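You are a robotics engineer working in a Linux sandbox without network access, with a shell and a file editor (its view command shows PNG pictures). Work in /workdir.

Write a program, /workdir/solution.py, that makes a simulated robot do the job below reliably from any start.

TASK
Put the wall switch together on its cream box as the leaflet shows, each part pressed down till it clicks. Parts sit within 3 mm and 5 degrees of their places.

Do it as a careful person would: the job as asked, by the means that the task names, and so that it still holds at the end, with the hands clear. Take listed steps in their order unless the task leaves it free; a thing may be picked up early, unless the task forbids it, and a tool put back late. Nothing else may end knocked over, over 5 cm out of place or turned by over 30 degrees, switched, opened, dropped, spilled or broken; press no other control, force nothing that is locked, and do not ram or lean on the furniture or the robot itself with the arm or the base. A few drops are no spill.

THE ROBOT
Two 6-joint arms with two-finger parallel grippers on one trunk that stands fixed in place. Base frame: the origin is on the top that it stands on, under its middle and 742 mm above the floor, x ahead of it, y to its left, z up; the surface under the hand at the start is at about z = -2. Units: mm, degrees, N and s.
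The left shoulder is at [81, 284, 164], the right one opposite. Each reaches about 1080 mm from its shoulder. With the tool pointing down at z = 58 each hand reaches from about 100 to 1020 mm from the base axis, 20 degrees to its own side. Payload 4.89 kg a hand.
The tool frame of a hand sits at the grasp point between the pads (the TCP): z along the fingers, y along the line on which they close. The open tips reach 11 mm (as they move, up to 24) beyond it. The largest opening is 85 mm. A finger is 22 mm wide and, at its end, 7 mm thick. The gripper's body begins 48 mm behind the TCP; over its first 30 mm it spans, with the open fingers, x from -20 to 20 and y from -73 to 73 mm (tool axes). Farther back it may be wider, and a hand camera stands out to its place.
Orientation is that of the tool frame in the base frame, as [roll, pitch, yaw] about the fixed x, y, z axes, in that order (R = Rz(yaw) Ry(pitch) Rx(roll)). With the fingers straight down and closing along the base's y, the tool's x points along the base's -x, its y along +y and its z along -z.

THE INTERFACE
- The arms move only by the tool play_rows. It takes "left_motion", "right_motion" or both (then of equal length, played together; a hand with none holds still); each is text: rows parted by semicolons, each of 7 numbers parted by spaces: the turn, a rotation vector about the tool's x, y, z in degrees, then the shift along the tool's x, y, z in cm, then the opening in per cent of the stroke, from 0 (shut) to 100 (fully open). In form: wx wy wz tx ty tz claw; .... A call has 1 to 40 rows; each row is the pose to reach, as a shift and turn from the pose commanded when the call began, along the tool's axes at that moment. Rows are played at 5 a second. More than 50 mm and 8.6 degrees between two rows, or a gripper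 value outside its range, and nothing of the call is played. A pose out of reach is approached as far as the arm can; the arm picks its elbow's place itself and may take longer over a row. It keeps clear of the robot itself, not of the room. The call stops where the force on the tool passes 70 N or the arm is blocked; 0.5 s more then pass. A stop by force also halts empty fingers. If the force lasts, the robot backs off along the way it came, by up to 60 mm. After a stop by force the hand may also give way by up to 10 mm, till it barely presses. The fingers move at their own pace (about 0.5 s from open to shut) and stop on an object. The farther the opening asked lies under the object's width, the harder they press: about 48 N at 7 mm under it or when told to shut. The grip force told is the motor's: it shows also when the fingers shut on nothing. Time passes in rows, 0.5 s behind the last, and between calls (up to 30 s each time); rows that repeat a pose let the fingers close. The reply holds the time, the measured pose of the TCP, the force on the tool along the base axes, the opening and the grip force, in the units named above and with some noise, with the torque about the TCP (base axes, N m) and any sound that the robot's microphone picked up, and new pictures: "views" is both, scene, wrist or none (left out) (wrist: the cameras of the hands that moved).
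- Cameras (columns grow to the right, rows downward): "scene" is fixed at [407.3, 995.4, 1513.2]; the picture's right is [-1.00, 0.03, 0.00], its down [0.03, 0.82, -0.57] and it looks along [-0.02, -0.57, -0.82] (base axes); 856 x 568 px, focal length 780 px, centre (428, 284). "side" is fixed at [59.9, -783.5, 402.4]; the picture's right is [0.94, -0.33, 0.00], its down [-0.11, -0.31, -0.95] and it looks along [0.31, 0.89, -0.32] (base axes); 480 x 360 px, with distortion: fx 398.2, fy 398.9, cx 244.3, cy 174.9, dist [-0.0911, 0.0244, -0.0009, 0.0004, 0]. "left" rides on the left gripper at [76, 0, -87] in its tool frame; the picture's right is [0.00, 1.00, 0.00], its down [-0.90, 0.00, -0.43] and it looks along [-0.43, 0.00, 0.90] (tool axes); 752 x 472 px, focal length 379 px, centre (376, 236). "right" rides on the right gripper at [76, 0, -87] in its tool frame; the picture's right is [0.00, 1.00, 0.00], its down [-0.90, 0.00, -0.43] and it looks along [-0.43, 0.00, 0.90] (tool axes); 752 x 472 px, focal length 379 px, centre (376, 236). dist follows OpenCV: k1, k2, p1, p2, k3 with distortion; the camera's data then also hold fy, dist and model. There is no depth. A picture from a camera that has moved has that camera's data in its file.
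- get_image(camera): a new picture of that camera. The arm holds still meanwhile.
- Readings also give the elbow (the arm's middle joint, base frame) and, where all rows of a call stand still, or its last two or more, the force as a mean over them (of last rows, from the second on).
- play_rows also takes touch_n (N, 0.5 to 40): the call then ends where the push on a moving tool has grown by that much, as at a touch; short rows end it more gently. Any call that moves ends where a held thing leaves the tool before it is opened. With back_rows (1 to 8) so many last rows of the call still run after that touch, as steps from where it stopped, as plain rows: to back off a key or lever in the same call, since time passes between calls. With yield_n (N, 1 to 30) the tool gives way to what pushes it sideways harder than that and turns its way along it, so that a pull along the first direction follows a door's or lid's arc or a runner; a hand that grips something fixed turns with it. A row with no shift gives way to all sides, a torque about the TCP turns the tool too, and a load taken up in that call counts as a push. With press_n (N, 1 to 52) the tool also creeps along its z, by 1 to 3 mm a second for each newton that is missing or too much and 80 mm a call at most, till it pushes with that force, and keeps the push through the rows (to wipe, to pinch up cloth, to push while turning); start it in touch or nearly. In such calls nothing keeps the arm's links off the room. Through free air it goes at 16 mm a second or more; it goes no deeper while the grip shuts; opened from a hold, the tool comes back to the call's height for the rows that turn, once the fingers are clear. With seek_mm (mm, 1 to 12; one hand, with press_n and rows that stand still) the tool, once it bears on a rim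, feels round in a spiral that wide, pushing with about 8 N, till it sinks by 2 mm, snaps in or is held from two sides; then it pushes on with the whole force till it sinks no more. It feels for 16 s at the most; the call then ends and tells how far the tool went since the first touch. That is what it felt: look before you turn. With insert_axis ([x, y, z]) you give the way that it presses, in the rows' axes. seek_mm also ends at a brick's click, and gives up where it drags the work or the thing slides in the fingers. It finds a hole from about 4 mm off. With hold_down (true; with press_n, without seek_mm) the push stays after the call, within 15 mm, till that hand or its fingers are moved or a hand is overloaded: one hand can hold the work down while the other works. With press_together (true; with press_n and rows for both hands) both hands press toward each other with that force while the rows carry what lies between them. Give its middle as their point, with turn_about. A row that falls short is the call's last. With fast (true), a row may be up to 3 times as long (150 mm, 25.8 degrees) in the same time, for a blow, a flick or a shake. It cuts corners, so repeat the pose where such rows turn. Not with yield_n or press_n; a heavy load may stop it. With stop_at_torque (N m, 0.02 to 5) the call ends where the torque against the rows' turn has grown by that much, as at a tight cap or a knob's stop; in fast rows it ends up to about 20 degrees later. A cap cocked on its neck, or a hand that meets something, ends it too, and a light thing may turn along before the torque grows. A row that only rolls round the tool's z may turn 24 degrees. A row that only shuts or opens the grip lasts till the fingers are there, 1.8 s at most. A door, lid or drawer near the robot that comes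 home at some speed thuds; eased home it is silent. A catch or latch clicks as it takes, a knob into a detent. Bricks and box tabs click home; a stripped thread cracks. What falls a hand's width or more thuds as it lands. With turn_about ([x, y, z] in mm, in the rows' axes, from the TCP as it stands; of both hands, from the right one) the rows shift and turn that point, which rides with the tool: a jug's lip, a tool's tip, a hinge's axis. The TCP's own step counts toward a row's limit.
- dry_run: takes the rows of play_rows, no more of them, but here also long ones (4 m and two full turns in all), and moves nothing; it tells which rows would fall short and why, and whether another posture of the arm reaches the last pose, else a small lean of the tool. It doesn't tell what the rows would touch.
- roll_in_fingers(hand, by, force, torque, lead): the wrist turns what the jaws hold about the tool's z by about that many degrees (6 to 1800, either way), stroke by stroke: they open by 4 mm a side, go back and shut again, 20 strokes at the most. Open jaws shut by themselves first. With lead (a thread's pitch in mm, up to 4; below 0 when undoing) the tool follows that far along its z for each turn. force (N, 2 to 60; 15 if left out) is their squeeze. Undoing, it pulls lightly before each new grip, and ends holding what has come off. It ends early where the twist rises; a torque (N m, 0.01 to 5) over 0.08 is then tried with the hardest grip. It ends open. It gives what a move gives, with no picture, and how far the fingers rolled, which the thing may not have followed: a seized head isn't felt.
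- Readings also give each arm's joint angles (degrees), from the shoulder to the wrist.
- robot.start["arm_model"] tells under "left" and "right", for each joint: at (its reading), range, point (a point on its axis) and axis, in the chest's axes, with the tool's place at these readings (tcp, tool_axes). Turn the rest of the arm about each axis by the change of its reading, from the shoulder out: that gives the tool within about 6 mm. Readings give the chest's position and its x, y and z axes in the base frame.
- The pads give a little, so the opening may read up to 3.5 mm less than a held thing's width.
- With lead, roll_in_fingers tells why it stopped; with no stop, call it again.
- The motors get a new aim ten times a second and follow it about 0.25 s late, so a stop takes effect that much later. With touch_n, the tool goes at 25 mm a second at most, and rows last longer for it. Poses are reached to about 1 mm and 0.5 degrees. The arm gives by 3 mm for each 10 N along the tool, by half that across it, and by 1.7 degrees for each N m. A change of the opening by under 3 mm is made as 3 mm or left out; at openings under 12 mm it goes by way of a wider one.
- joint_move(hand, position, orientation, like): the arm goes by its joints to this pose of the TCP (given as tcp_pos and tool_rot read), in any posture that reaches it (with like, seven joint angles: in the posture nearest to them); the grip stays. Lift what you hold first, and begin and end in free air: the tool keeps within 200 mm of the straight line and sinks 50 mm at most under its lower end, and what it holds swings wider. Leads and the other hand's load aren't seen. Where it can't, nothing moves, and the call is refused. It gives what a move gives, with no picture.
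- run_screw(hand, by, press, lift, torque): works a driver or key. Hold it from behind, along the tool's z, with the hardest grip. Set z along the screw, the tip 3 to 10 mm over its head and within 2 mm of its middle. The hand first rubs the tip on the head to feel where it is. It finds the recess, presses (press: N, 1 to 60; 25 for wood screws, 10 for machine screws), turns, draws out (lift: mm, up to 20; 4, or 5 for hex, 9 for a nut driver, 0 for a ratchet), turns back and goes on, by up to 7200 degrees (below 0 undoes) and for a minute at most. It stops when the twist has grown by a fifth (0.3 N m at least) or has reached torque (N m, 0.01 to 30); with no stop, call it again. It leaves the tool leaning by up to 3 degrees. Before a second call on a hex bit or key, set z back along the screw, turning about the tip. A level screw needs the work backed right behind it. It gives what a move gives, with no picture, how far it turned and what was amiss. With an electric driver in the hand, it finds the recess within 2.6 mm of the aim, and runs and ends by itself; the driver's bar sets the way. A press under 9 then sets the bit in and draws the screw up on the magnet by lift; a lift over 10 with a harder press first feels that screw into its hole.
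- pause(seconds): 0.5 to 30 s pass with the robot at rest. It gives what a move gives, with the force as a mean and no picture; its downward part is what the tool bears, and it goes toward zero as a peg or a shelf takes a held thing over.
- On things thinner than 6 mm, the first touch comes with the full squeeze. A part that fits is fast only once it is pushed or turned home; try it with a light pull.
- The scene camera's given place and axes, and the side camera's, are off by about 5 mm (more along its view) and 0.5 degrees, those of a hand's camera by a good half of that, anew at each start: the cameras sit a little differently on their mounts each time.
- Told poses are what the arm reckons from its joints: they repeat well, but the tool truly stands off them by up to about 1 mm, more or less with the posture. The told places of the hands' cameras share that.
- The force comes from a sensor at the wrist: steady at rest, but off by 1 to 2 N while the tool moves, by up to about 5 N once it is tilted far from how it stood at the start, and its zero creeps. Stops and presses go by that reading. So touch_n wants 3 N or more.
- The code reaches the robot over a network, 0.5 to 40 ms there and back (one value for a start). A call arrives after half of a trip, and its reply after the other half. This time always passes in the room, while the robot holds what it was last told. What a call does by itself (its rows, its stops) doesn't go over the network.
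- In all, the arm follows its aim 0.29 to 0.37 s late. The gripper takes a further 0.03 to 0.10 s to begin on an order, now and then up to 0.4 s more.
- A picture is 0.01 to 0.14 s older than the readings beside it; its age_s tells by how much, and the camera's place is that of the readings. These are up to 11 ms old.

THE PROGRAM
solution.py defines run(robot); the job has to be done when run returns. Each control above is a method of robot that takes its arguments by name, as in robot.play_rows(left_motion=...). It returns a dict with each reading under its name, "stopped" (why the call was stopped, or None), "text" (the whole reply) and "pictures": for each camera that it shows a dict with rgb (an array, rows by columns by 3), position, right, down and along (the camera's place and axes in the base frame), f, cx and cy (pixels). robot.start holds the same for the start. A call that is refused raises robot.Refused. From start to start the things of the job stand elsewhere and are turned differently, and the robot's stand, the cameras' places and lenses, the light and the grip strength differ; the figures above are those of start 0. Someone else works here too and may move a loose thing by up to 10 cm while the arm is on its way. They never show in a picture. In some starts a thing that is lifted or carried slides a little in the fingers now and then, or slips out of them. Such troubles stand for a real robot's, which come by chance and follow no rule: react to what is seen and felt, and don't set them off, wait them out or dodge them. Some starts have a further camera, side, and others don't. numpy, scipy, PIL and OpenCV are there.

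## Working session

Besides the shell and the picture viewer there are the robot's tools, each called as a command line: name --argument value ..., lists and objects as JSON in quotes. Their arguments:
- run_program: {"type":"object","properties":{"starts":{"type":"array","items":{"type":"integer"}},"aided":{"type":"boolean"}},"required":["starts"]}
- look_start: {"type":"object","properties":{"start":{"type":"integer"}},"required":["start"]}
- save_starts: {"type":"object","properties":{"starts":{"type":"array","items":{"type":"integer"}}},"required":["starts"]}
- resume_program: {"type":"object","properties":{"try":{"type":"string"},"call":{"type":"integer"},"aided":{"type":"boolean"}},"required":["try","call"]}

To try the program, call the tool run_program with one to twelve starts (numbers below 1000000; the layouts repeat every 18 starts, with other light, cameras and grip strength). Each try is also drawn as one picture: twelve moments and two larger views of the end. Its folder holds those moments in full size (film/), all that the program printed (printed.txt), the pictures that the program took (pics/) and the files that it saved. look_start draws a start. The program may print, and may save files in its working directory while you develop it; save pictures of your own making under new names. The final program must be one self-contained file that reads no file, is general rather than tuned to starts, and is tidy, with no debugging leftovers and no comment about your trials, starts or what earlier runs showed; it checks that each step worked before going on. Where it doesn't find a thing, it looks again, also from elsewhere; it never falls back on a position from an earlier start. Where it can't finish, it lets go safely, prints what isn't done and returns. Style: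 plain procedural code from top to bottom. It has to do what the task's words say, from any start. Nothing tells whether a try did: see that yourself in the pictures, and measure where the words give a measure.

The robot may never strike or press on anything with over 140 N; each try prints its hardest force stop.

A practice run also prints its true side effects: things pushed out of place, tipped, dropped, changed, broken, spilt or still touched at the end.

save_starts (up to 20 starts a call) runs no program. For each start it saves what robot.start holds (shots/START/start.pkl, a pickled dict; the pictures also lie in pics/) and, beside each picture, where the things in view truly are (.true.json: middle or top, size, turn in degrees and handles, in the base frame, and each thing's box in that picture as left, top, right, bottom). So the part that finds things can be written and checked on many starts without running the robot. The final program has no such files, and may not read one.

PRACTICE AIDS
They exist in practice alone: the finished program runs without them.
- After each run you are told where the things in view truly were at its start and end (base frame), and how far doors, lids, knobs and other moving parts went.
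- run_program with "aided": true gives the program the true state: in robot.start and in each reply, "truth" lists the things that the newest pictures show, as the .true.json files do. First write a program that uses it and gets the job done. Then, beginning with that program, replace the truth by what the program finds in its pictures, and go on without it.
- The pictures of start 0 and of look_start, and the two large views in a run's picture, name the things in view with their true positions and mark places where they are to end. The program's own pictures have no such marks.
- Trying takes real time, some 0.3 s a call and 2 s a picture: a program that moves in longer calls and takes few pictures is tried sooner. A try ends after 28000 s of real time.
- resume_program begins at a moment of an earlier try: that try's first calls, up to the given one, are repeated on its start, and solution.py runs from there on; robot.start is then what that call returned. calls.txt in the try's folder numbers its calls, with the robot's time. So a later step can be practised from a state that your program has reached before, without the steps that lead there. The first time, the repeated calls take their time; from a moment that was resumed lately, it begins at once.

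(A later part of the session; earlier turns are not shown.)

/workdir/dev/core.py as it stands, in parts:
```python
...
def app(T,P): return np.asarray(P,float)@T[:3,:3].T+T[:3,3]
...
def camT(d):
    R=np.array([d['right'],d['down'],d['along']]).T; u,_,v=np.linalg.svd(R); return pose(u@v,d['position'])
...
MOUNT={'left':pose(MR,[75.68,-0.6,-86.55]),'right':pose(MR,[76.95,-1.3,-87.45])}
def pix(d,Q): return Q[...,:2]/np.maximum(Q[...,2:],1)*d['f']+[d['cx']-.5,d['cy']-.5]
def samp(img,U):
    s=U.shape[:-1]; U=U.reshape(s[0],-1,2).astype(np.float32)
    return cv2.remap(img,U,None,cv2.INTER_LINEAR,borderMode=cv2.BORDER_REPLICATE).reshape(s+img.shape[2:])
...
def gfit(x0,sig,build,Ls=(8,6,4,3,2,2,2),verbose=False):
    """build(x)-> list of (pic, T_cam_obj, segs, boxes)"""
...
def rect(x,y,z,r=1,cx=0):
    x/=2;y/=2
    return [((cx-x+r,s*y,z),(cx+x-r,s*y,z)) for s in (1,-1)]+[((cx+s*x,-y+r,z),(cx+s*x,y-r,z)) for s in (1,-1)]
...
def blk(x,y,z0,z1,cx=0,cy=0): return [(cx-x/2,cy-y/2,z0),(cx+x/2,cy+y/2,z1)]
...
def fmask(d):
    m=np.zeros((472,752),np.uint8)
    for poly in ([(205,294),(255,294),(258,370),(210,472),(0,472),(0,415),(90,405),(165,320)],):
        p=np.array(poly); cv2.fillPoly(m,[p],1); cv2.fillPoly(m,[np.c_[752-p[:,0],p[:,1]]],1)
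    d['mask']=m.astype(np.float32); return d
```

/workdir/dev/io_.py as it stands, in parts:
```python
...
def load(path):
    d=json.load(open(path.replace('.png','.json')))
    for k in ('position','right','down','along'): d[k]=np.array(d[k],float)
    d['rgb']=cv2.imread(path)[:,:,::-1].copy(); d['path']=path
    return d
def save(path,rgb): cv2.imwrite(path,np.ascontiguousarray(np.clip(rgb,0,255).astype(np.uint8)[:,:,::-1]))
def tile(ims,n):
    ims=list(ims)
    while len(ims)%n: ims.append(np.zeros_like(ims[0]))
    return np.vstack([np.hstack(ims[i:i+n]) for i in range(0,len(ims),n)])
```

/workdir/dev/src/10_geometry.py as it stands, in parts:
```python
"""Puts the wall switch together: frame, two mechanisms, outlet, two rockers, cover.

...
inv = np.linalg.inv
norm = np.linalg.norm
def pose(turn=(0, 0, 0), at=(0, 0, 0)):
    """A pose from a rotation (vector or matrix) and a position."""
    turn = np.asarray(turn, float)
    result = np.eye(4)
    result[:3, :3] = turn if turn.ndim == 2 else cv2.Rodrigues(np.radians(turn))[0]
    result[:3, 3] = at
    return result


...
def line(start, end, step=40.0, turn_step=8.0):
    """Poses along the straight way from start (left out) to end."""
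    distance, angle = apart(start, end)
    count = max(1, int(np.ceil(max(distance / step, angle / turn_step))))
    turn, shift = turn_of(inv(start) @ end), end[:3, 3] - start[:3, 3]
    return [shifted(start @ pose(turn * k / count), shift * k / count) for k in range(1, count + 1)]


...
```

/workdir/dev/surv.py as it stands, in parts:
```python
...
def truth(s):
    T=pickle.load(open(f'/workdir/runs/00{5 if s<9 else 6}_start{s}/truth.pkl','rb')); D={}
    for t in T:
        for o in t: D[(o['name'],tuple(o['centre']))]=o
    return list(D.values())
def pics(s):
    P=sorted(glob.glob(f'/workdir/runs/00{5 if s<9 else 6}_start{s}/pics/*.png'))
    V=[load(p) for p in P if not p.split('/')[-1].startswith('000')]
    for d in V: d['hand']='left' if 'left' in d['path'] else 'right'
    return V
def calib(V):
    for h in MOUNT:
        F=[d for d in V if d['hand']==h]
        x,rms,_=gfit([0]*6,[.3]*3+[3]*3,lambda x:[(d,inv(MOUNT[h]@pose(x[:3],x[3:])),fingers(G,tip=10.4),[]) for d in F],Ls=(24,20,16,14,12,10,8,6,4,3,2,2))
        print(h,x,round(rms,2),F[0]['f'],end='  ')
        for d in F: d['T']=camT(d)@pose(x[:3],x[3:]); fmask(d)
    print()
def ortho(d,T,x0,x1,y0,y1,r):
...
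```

View /workdir/dev/m1.png

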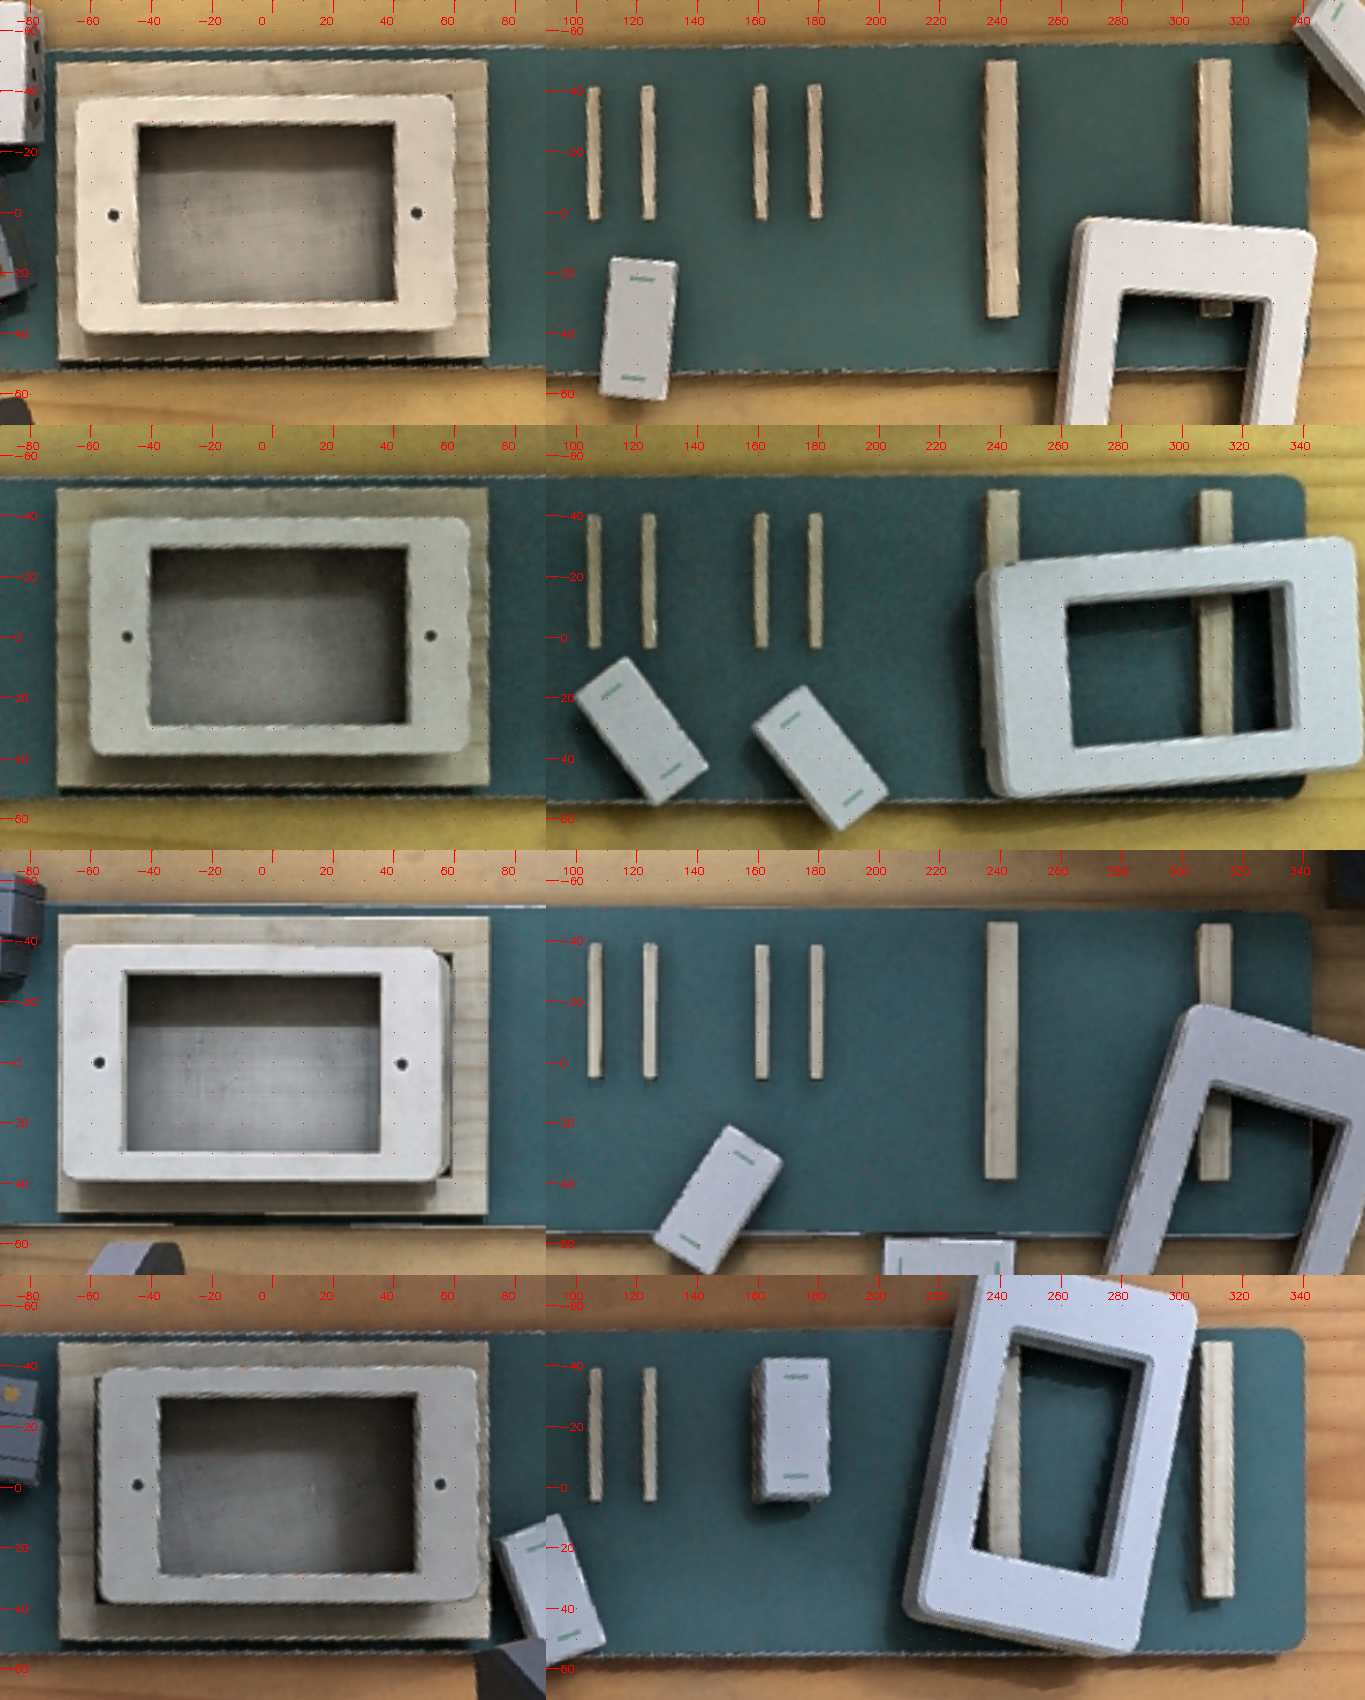

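```bash
cd /workdir
python - <<'E'
import sys; sys.path.insert(0,'dev')
from surv import *
import glob
V=pics(1); calib(V)
a=ortho(V[0],pose(at=(0,0,-6+8)),-40,200,280,560,.5); b=ortho(V[3],pose(at=(0,0,-6+8)),-100,140,-140,140,.5); c=ortho(V[4],pose(at=(0,0,2)),-40,200,-560,-280,.5)
r1=np.hstack([a,b,c])
ims=[cv2.resize(load(p)['rgb'],(720,472)) for p in ('shots/0/pics/000_scene.png','shots/0/pics/000_side.png','shots/15/pics/000_side.png','shots/15/pics/000_scene.png')]
save('dev/m1.png',np.vstack([r1,tile(ims,2)]))
E
```

```text
left [ 0.07 -0.15  0.05 -0.41 -0.67 -3.44] 0.11 378.8  right [ 0.1   0.04  0.23  1.76 -0.95 -2.64] 0.19 378.8  
```

View /workdir/dev/m1.png

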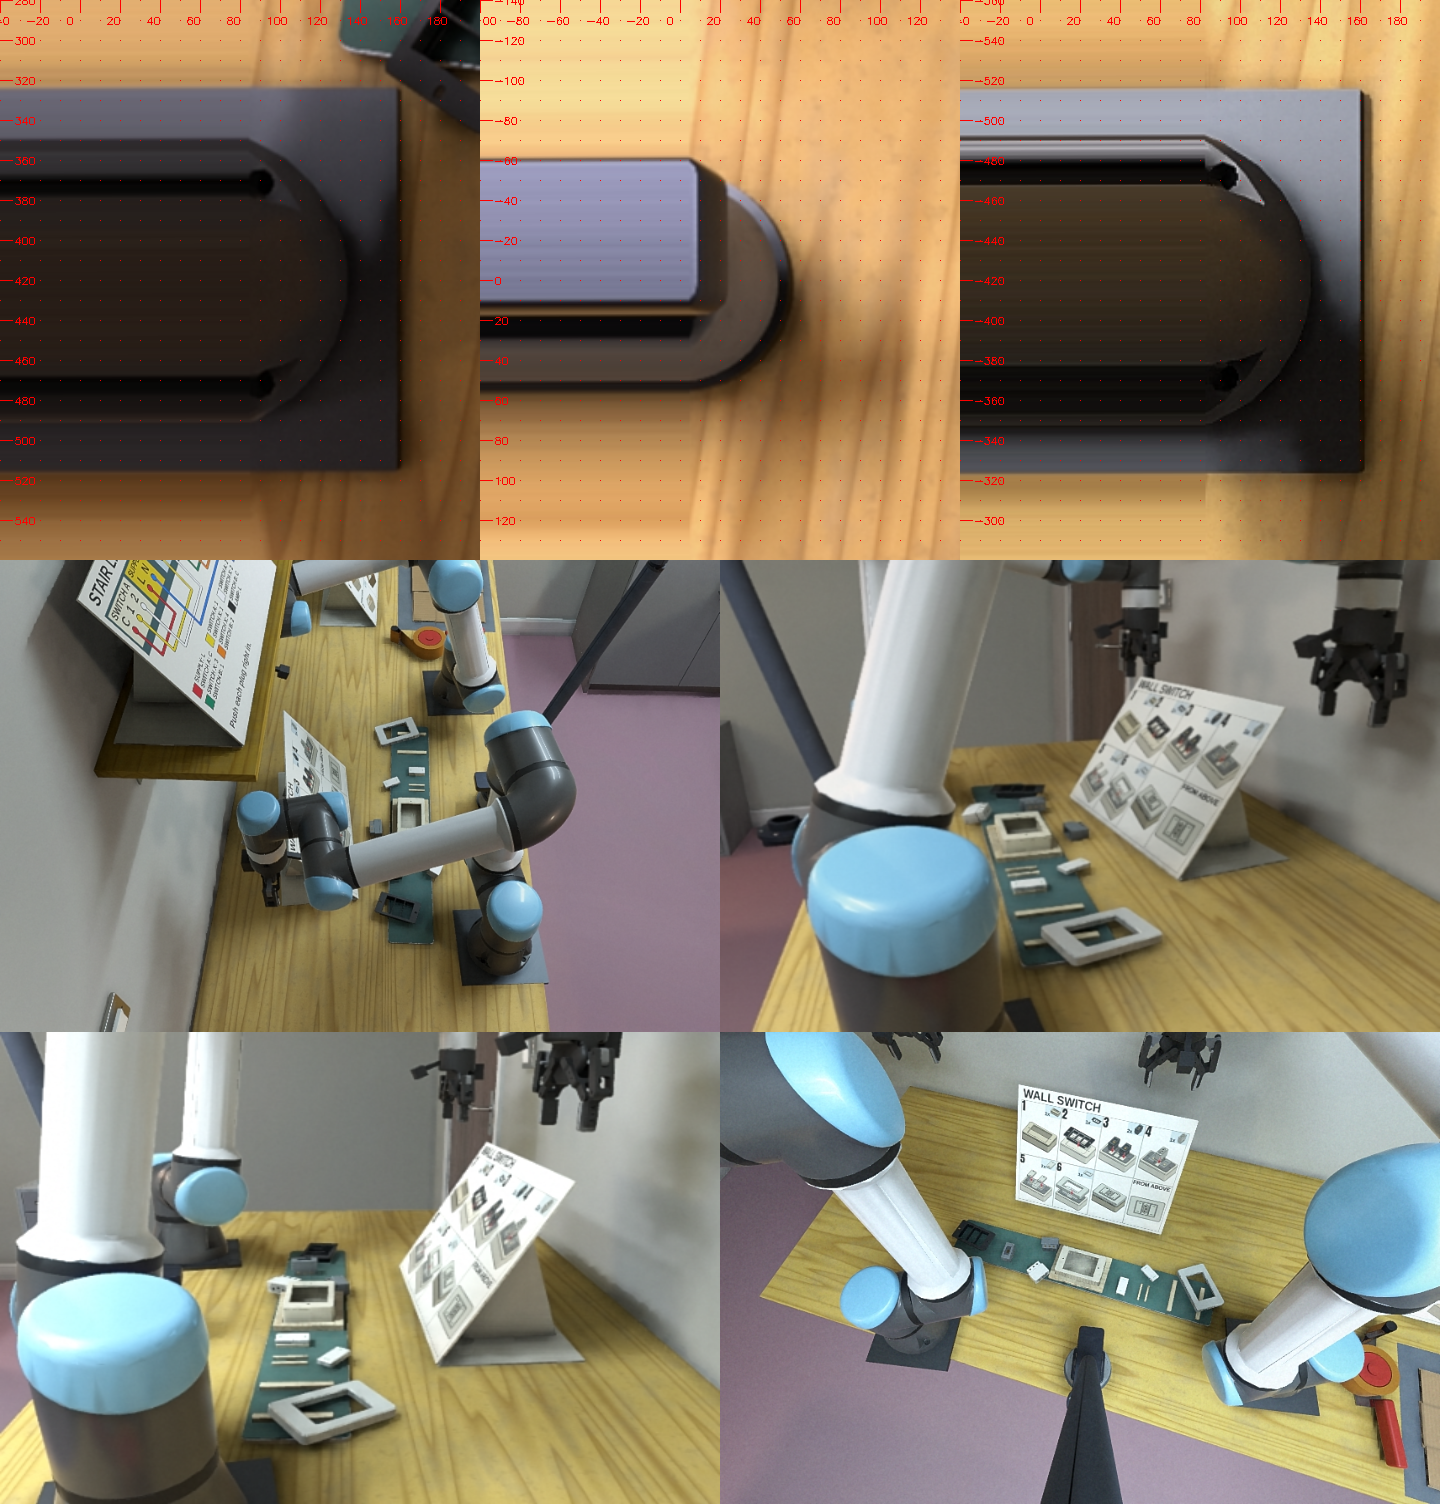

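```bash
cd /workdir && python - <<'E'
import sys; sys.path.insert(0,'dev')
from surv import *
ims=[]
for p in sorted(glob.glob('shots/*/pics/000_s*e.png'))+sorted(glob.glob('runs/00[239]*/pics/*t.png')):
    d=load(p); T=camT(d); Q=app(inv(T),(10,0,80)); u=pix(d,Q); h,w=d['rgb'].shape[:2]
    if Q[2]<50 or not (50<u[0]<w-50 and 50<u[1]<h-50): continue
    el=np.degrees(np.arcsin((T[2,3]-80)/np.linalg.norm(T[:3,3]-(10,0,80))))
    half=130*d['f']/Q[2]; out=380; s=out/(2*half); M=np.array([[s,0,out/2-s*u[0]],[0,s,out/2-s*u[1]]])
    im=(255*(cv2.warpAffine(d['rgb'],M,(out,out),flags=cv2.INTER_CUBIC)/255.)**.6).astype(np.uint8)
    for a,b in rect(110,110,0,0)+rect(140,52,106,0)+[((0,0,0),(0,0,200))]:
        U=pix(d,app(inv(T),[a,b]))@M[:,:2].T+M[:,2]; cv2.line(im,tuple(U[0].astype(int)),tuple(U[1].astype(int)),(255,0,0))
    ims.append((el,im))
ims.sort(key=lambda e:e[0]); print([round(e) for e,_ in ims])
save('dev/m1.png',tile([i for _,i in ims[:12]],4))
# leaflet
for s in (1,2,5,8,16):
    V=pics(s); calib(V); o=[o for o in truth(s) if 'leaflet' in o['name']][0]; T0=pose([0,0,o['yaw']],np.add(o['centre'],(0,0,-132.5)))
    def build(x):
        T=T0@pose((0,0,x[0]),(x[1],x[2],x[3]))@pose((x[4],0,0)); w=x[5]/2
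        return [(d,inv(d['T'])@T,[((-w,0,0),(w,0,0)),((w,0,0),(w,280,0)),((-w,0,0),(-w,280,0))],[blk(1,1,-100,-99)]) for d in V]
    x,r,_=gfit([0,0,-96,3,60,420],[1,2,2,2,3,2],build,Ls=(12,10,8,6,4,3,2,2)); print(x,r)
    b=[o for o in truth(s) if o['name']=='surface box'][0]; B=pose([0,0,b['yaw']],np.add(b['centre'],(0,0,-18)))
    def rr(cx,w,y0,y1,z): return [((cx+t*w/2,y0,z),(cx+t*w/2,y1,z)) for t in (1,-1)]+[((cx-w/2+1,y,z),(cx+w/2-1,y,z)) for y in (y0,y1)]
    def build(x):
        T=B@pose((0,0,x[0]),x[1:4]); S=rect(x[4],x[5],0,10)+rect(x[6],x[7],x[8])+rect(116,72,36,7)+rect(78.5,54.5,36)
        for c in (106,124,161,179): S+=rr(c+x[9],4,-40+x[10],4+x[10],x[11])
        for c in (241,311): S+=rr(c+x[12],10,-48+x[13],37+x[13],x[14])
        return [(d,inv(d['T'])@T,S,[blk(116,72,0,36),blk(142,98,0,9.5)]) for d in V[4:]]
    x,r,_=gfit([0,0,0,0,690,110,142,98,10,0,0,7,0,0,7],[1,2,2,2,2,1,1,1,1,1,1,3,1,1,3],build,Ls=(4,3,3,2,2,2)); print(x,r)
E
```

```text
[16, 17, 20, 20, 21, 21, 21, 22, 23, 23, 24, 25, 28, 31, 34, 36, 37, 37, 40, 42, 42, 53, 55, 66, 81, 82, 82, 82, 82, 82, 82, 82, 82, 83, 83, 84]
left [ 0.07 -0.15  0.05 -0.41 -0.67 -3.44] 0.11 378.8  right [ 0.1   0.04  0.23  1.76 -0.95 -2.64] 0.19 378.8  
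[  0.01  -0.86 -96.94   2.59  58.81 420.87] 0.2812729791374641
[ -0.39  -0.1   -0.68   0.1  688.57 108.04 142.13  98.6    9.89   0.06  -0.18   4.82  -0.8    0.4    6.75] 0.21249365636029707
left [-0.07  0.22 -0.08  1.15  2.79  1.02] 0.12 378.8  right [ 0.15  0.07  0.18  1.99 -0.11  1.49] 0.15 378.8  
[  0.32  -0.33 -96.81   5.45  59.89 419.87] 0.1773777747349145
[ -0.18  -0.29  -0.27   0.26 689.91 107.88 142.18  98.65  10.33   0.03  -0.07   5.57  -1.03   0.72   7.25] 0.21624433405652085
left [-0.03 -0.01 -0.1   0.08  1.25 -3.27] 0.14 378.8  right [-0.01 -0.06  0.09  2.57  2.2  -2.38] 0.17 378.8  
[  0.51   0.36 -96.75   5.39  59.86 420.03] 0.2337932326214515
[  0.26   0.18   0.58   0.7  688.72 107.96 141.79  98.46   9.98  -0.13  -0.02   5.23  -1.31   0.27   6.67] 0.23751954741904965
left [ 0.12 -0.1  -0.12 -0.05 -3.08 -4.86] 0.12 378.8  right [ 0.18 -0.08 -0.23  0.51 -0.03 -2.94] 0.16 378.8  
[  0.36   0.66 -96.1    6.77  59.59 420.84] 0.25131573478151203
[ -0.23   0.38   0.92  -1.6  690.14 110.3  142.28  98.65  10.53   0.13  -0.14   5.61  -0.79   0.55   7.96] 0.20500962128404615
left [ 0.14  0.1  -0.16  0.83  1.58  4.95] 0.2 378.8  right [ 0.1   0.1   0.22 -1.06  2.87 -3.26] 0.18 378.8  
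[ -0.26  -1.01 -96.2    5.76  60.01 420.1 ] 0.25268069365691614
[  0.39  -0.4    1.22  -0.81 689.64 108.   142.21  98.59  10.08   0.05  -0.07   5.06  -0.8    0.88   7.04] 0.19467695741824945
```

View /workdir/dev/m1.png

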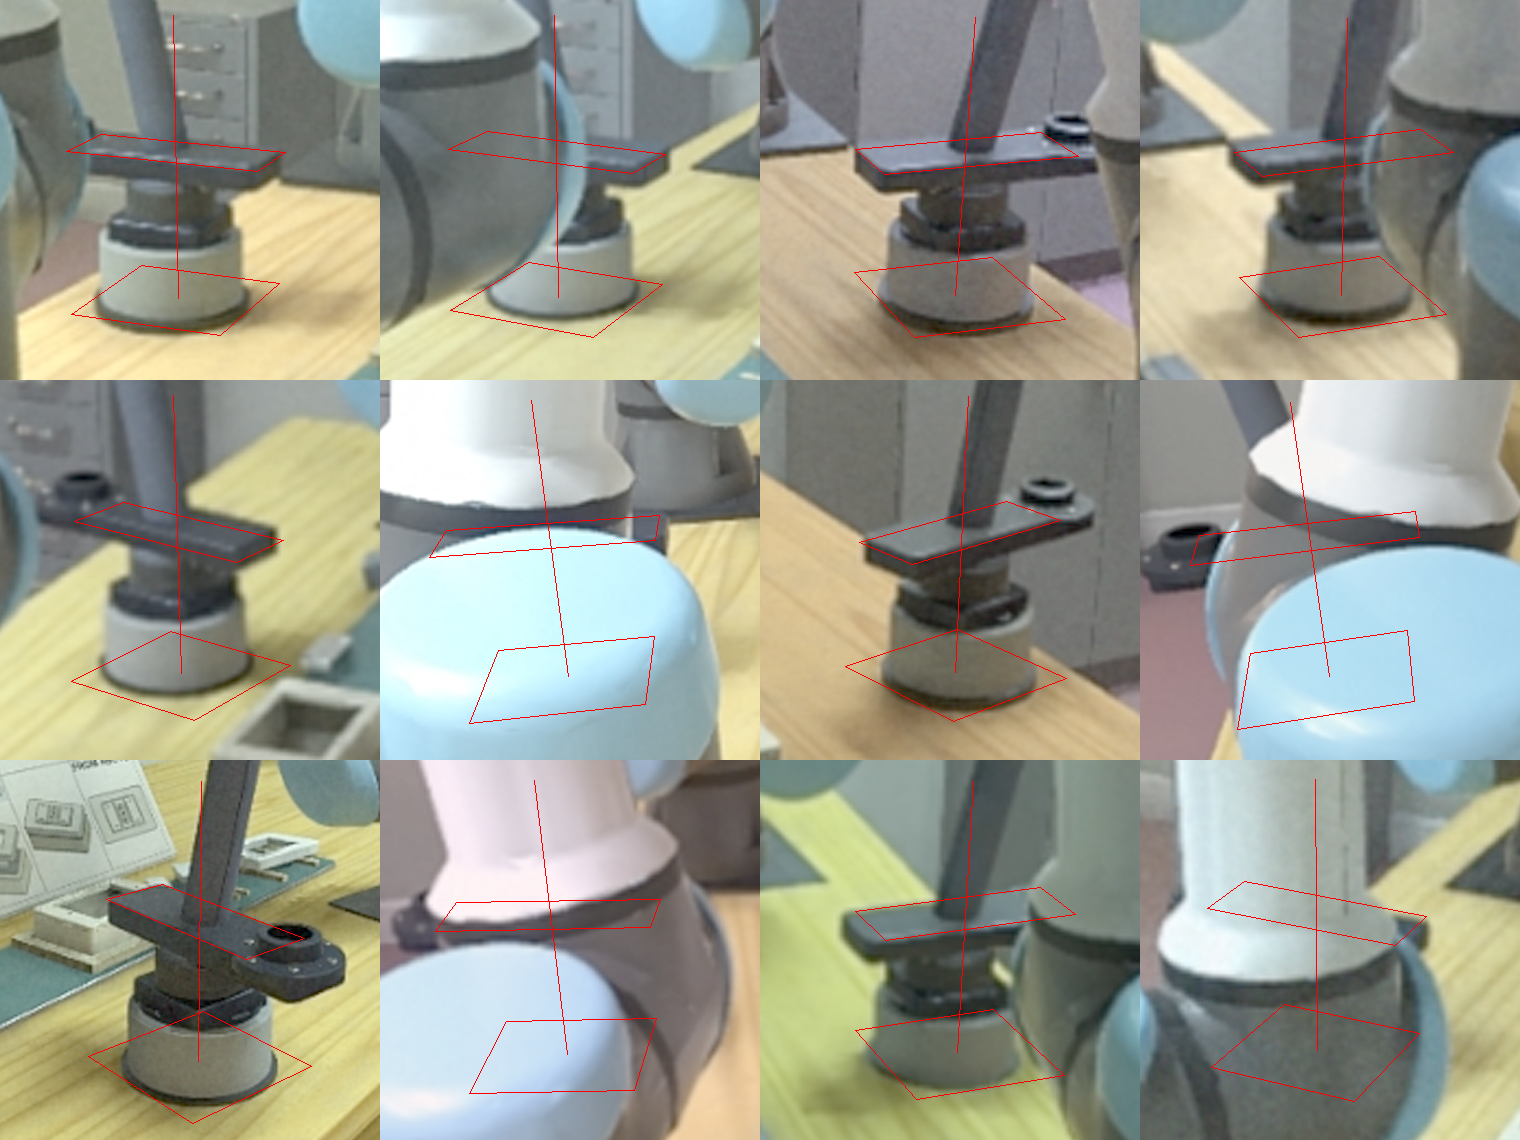

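```bash
cd /workdir
python - <<'E'
import sys; sys.path.insert(0,'dev')
from surv import *
import pickle
ALL={}
for s in range(18):
    V=pics(s); calib(V); ALL[s]=[(d['path'],d['T']) for d in V]
pickle.dump(ALL,open('dev/survcal.pkl','wb'))
E
cat > dev/colstat.py <<'E'
import sys; sys.path.insert(0,'dev')
from surv import *
ALL=pickle.load(open('dev/survcal.pkl','rb'))
col={'wood':(200,120,0),'teal':(0,160,130),'mech':(60,60,255),'white':(255,0,255),'black':(0,0,0),'box':(255,0,0),'nest':(160,160,0),'pad':(0,200,0),'leaf':(130,130,130)}
ims=[];ims2=[]
for s in range(0,18):
  t=truth(s); b=[o for o in t if o['name']=='surface box'][0]; B=pose([0,0,b['yaw']],np.add(b['centre'],(0,0,-18)))
  g=lambda xs,ys,z:[(x,y,z) for x in xs for y in ys]
  P={'wood':app(B,g(range(-300,300,15),(-75,85,110),-8)),'teal':app(B,g(list(range(-330,-90,12))+[90,142,200,215,275],(-40,0,40),0)),'box':app(B,g((-52,-44,44,52),(-25,-12,12,25),36)),'nest':app(B,g((-68,68),(-40,-20,0,20,40),10)+g((240,310),(-40,-20,0,20),7)),'mech':[],'white':[],'black':[]}
  for o in t:
    T=pose([0,0,o['yaw']],o['centre']); n=o['name'].split()[-1]
    if n=='mechanism': P['mech']+=list(app(T,g((-7,0,7),(-7,0,7),5)))
    if n in('insert','key'): P['white']+=list(app(T,g((-6,0,6),(-7,0,7),5)))
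    if n=='plate': P['white']+=list(app(T,g((-47,47),(-20,0,20),5)))
    if n=='frame': P['black']+=list(app(T,g((-44,44),(-20,-12,12,20),7)))
  for h in MOUNT:
    im=np.full((220,220,3),255,np.uint8); im2=im.copy(); cv2.rectangle(im,(0,0),(219,219),(0,0,0)); cv2.putText(im,f'{s}{h[0]}',(3,14),0,.5,(0,0,0))
    im2=im.copy()
    for p,T in ALL[s]:
      if h not in p: continue
      d=fmask(load(p)); L=np.log(cv2.GaussianBlur(d['rgb'].astype(np.float32),(0,0),1)+6)
      pad=samp(L,pix(d,app(inv(MOUNT[h]),[(11,q*46.5,z) for q in (1,-1) for z in range(-20,0,3)]))[:,None])[:,0]
      for k,Q in P.items():
        U=pix(d,app(inv(T),Q)); U=U[(U>3).all(1)&(U<[748,468]).all(1)]
        if len(U)==0: continue
        U=U[samp(d['mask'],U[:,None])[:,0]==0]
        if len(U)==0: continue
        for c in samp(L,U[:,None])[:,0]:
            cv2.circle(im,(int(110+(c[0]-c[1])*130),int(60-(c[2]-c[1])*130)),1,col[k],-1)
            cv2.circle(im2,(int(110+(c[0]-c[1])*130),int(215-(c.mean()-2.6)*70)),1,col[k],-1)
    ims.append(im); ims2.append(im2)
save('dev/m1.png',np.vstack([tile(ims,9),tile(ims2,9)]))
E
python dev/colstat.py
```

```text
left [ 0.06  0.02 -0.03  1.52 -1.46 -1.05] 0.1 378.8  right [ 0.25 -0.39 -0.18  0.34 -2.6   1.75] 0.12 378.8  
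left [ 0.07 -0.15  0.05 -0.41 -0.67 -3.44] 0.11 378.8  right [ 0.1   0.04  0.23  1.76 -0.95 -2.64] 0.19 378.8  
left [-0.07  0.22 -0.08  1.15  2.79  1.02] 0.12 378.8  right [ 0.15  0.07  0.18  1.99 -0.11  1.49] 0.15 378.8  
left [-0.07 -0.05 -0.02  0.18  0.58  4.35] 0.11 378.8  right [-0.11  0.11 -0.03  0.67  0.61 -4.78] 0.16 378.8  
left [ 0.07  0.13 -0.14 -1.52 -0.95  0.73] 0.18 378.8  right [ 0.23  0.01 -0.18  3.67  2.95  0.56] 0.13 378.8  
left [-0.03 -0.01 -0.1   0.08  1.25 -3.27] 0.14 378.8  right [-0.01 -0.06  0.09  2.57  2.2  -2.38] 0.17 378.8  
left [ 0.07  0.17  0.05  2.05 -1.74  1.96] 0.17 378.8  right [-0.05 -0.07  0.03 -1.81  1.81  3.19] 0.17 378.8  
left [0.19 0.14 0.45 0.6  0.54 1.74] 0.15 378.8  right [-0.07  0.08 -0.01  0.62 -0.27  5.66] 0.19 378.8  
left [ 0.12 -0.1  -0.12 -0.05 -3.08 -4.86] 0.12 378.8  right [ 0.18 -0.08 -0.23  0.51 -0.03 -2.94] 0.16 378.8  
left [ 0.24  0.14 -0.27  1.52  1.08 -3.18] 0.13 378.8  right [-0.01  0.02  0.    2.71  1.41  2.13] 0.16 378.8  
left [ 0.07  0.23  0.07  0.02 -0.84 -2.52] 0.17 378.8  right [ 0.11 -0.09 -0.    1.23 -1.95  1.74] 0.18 378.8  
left [ 0.07  0.17  0.12 -1.3  -1.14  3.78] 0.12 378.8  right [ 0.27 -0.21 -0.21  0.49 -2.33 -1.8 ] 0.13 378.8  
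left [ 0.2   0.07  0.25  1.42 -1.8  -1.98] 0.12 378.8  right [ 0.04  0.08  0.34  1.62 -0.78 -5.7 ] 0.21 378.8  
left [0.06 0.04 0.19 0.18 1.04 0.43] 0.23 378.8  right [-0.01 -0.03  0.2   4.02 -1.25  0.73] 0.12 378.8  
left [-0.03  0.2   0.04  2.18 -0.73  2.77] 0.18 378.8  right [ 0.12 -0.03 -0.17  3.18  2.33  0.98] 0.2 378.8  
left [0.32 0.01 0.27 0.28 0.91 2.41] 0.12 378.8  right [ 0.13 -0.07  0.16  2.13  0.5  -3.41] 0.12 378.8  
left [ 0.14  0.1  -0.16  0.83  1.58  4.95] 0.2 378.8  right [ 0.1   0.1   0.22 -1.06  2.87 -3.26] 0.18 378.8  
left [-0.   -0.06 -0.07 -3.17 -0.76  1.1 ] 0.12 378.8  right [ 0.12 -0.1  -0.16 -1.47  0.35  0.01] 0.12 378.8  
```

View /workdir/dev/m1.png

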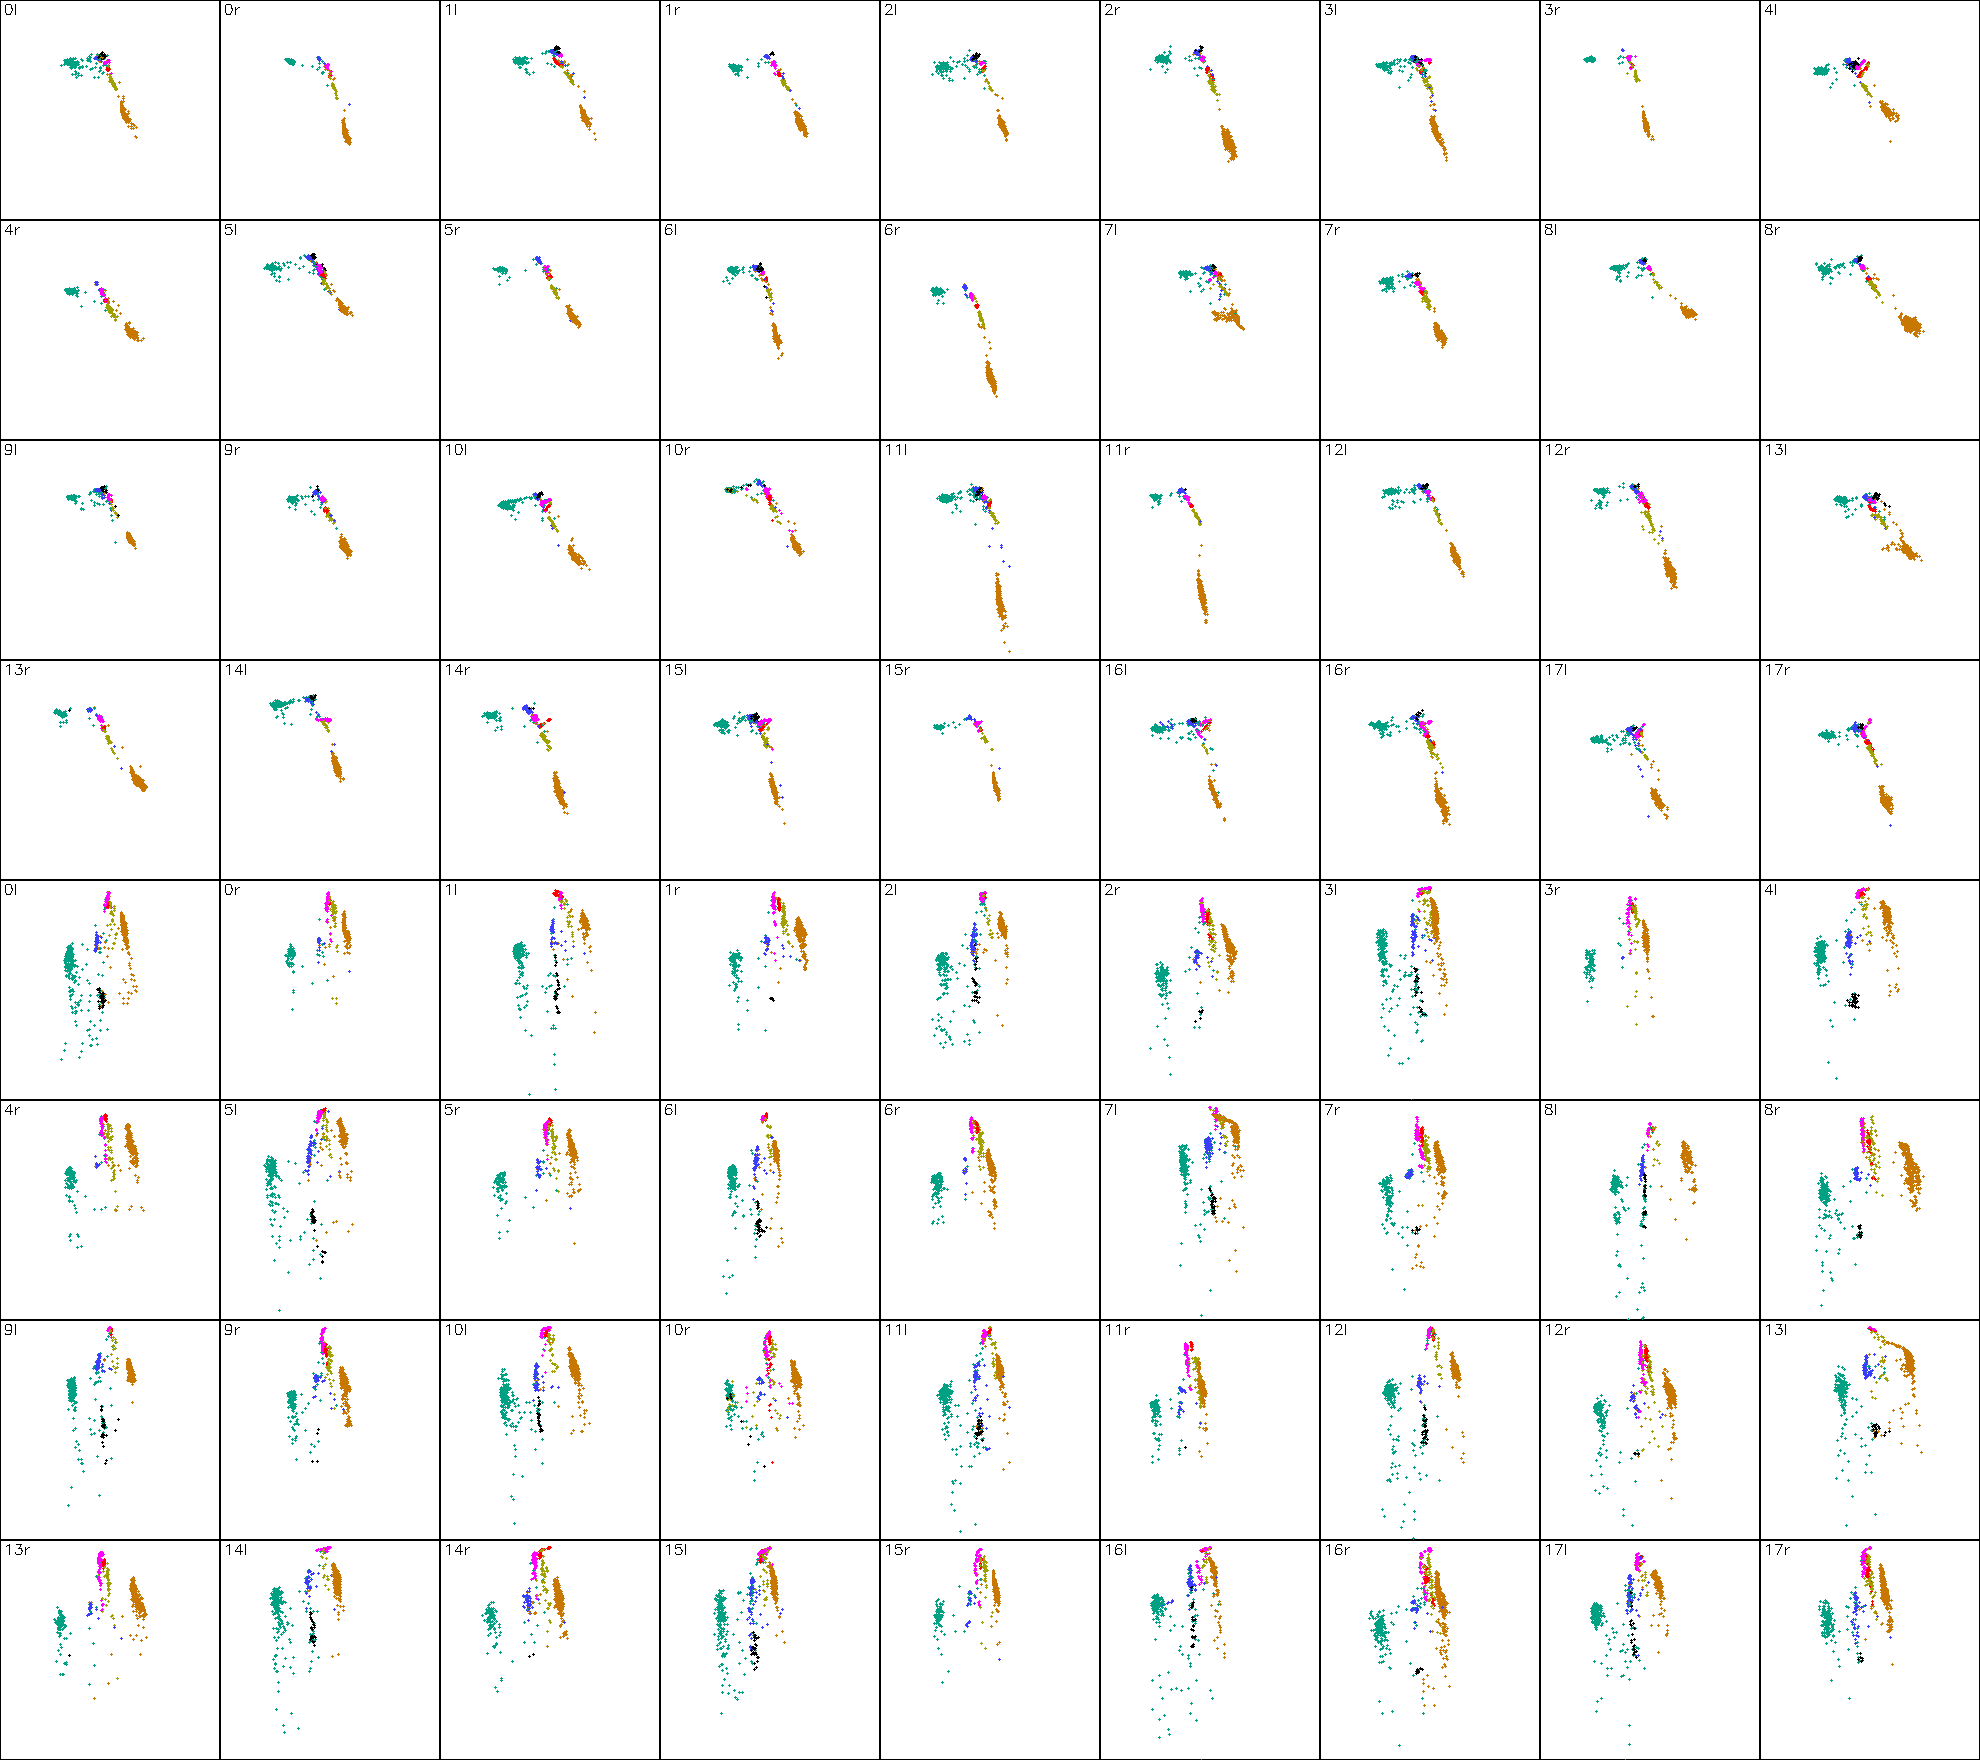

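```bash
cd /workdir && cat runs/006_start10/printed.txt; python - <<'E'
import sys; sys.path.insert(0,'dev')
from surv import *
for o in truth(10): print(o)
V=pics(10)
for d in V: print(d['path'][-14:],d['position'],d.get('age_s'))
save('dev/m1.png',tile([cv2.resize(d['rgb'],None,fx=.6,fy=.6,interpolation=cv2.INTER_AREA) for d in V],4))
print(json.load(open(V[0]['path'].replace('.png','.json'))))
r=pickle.load(open('shots/0/start.pkl','rb')); print(r.keys()); print({k:(v if k!='rgb' else v.shape) for k,v in r['pictures']['left'].items()})
E
```

```text
{'name': 'support frame', 'centre': [253.0, 219.0, 7.0], 'size': [104.0, 58.0, 16.0], 'yaw': 79.0, 'tilt': 0, 'foot_top_z': [-1.0, 15.0]}
{'name': 'switch mechanism', 'centre': [335.0, 252.0, 7.0], 'size': [22.0, 45.0, 32.0], 'yaw': -14.0, 'tilt': 114, 'foot_top_z': [-9.0, 24.0]}
{'name': 'switch mechanism', 'centre': [293.0, 122.0, 10.0], 'size': [22.0, 45.0, 32.0], 'yaw': 27.0, 'tilt': 90, 'foot_top_z': [-1.0, 21.0]}
{'name': 'slim outlet insert', 'centre': [208.0, 149.0, 10.0], 'size': [22.0, 45.0, 39.0], 'yaw': 83.0, 'tilt': 90, 'foot_top_z': [-1.0, 21.0]}
{'name': 'rocker key', 'centre': [166.0, -94.0, 5.0], 'size': [22.0, 45.0, 13.0], 'yaw': -104.0, 'tilt': 0, 'foot_top_z': [-1.0, 12.0]}
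{'name': 'rocker key', 'centre': [234.0, -169.0, 1.0], 'size': [22.0, 45.0, 13.0], 'yaw': -129.0, 'tilt': 22, 'foot_top_z': [-14.0, 17.0]}
{'name': 'cover plate', 'centre': [140.0, -271.0, 8.0], 'size': [118.0, 74.0, 13.0], 'yaw': -6.0, 'tilt': 4, 'foot_top_z': [-1.0, 18.0]}
{'name': 'wall switch leaflet', 'centre': [454.0, 31.0, 123.0], 'size': [420.0, 193.0, 265.0], 'yaw': -103.0, 'tilt': 0, 'foot_top_z': [-9.0, 256.0]}
{'name': 'surface box', 'centre': [211.0, 13.0, 17.0], 'size': [116.0, 72.0, 36.0], 'yaw': -104.0, 'tilt': 0, 'foot_top_z': [-1.0, 35.0]}
{'name': 'wall switch board', 'centre': [211.0, 13.0, 0.0], 'size': [690.0, 110.0, 18.0], 'yaw': -104.0, 'tilt': 0, 'foot_top_z': [-9.0, 9.0]}
s/007_left.png [300.1 399.8 349.1] 0.046
s/008_left.png [219.6 289.3 349.6] 0.052
s/010_left.png [300.1 179.3 349.5] 0.034
s/011_left.png [220.3  59.8 349.3] 0.039
/014_right.png [ 299.5 -400.6  350.8] 0.044
/015_right.png [ 219.5 -290.3  351. ] 0.049
/016_right.png [ 299.6 -180.4  350.4] 0.055
/018_right.png [219.3 -61.  350.9] 0.027
{'position': [300.1, 399.8, 349.1], 'right': [-0.004, 1.0, -0.0015], 'down': [0.9999, 0.004, 0.0116], 'along': [0.0116, -0.0014, -0.9999], 'f': 378.8, 'cx': 376.0, 'cy': 236.0, 'age_s': 0.046}
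dict_keys(['stopped', 'text', 'clock', 'left_tcp_pos', 'left_tool_rot', 'left_ft_force', 'left_moment', 'left_gripper_width', 'left_grasp_force', 'left_joint angles', 'left_elbow', 'right_tcp_pos', 'right_tool_rot', 'right_ft_force', 'right_moment', 'right_gripper_width', 'right_grasp_force', 'right_joint angles', 'right_elbow', 'chest position', 'chest axes', 'pictures', 'arm_model'])
{'position': array([493.8, 361.3, 345.1]), 'right': array([ 0.,  1., -0.]), 'down': array([ 0.9 , -0.  ,  0.43]), 'along': array([ 0.43, -0.  , -0.9 ]), 'f': 378.8, 'cx': 376.0, 'cy': 236.0, 'age_s': 0.088, 'rgb': (472, 752, 3)}
```

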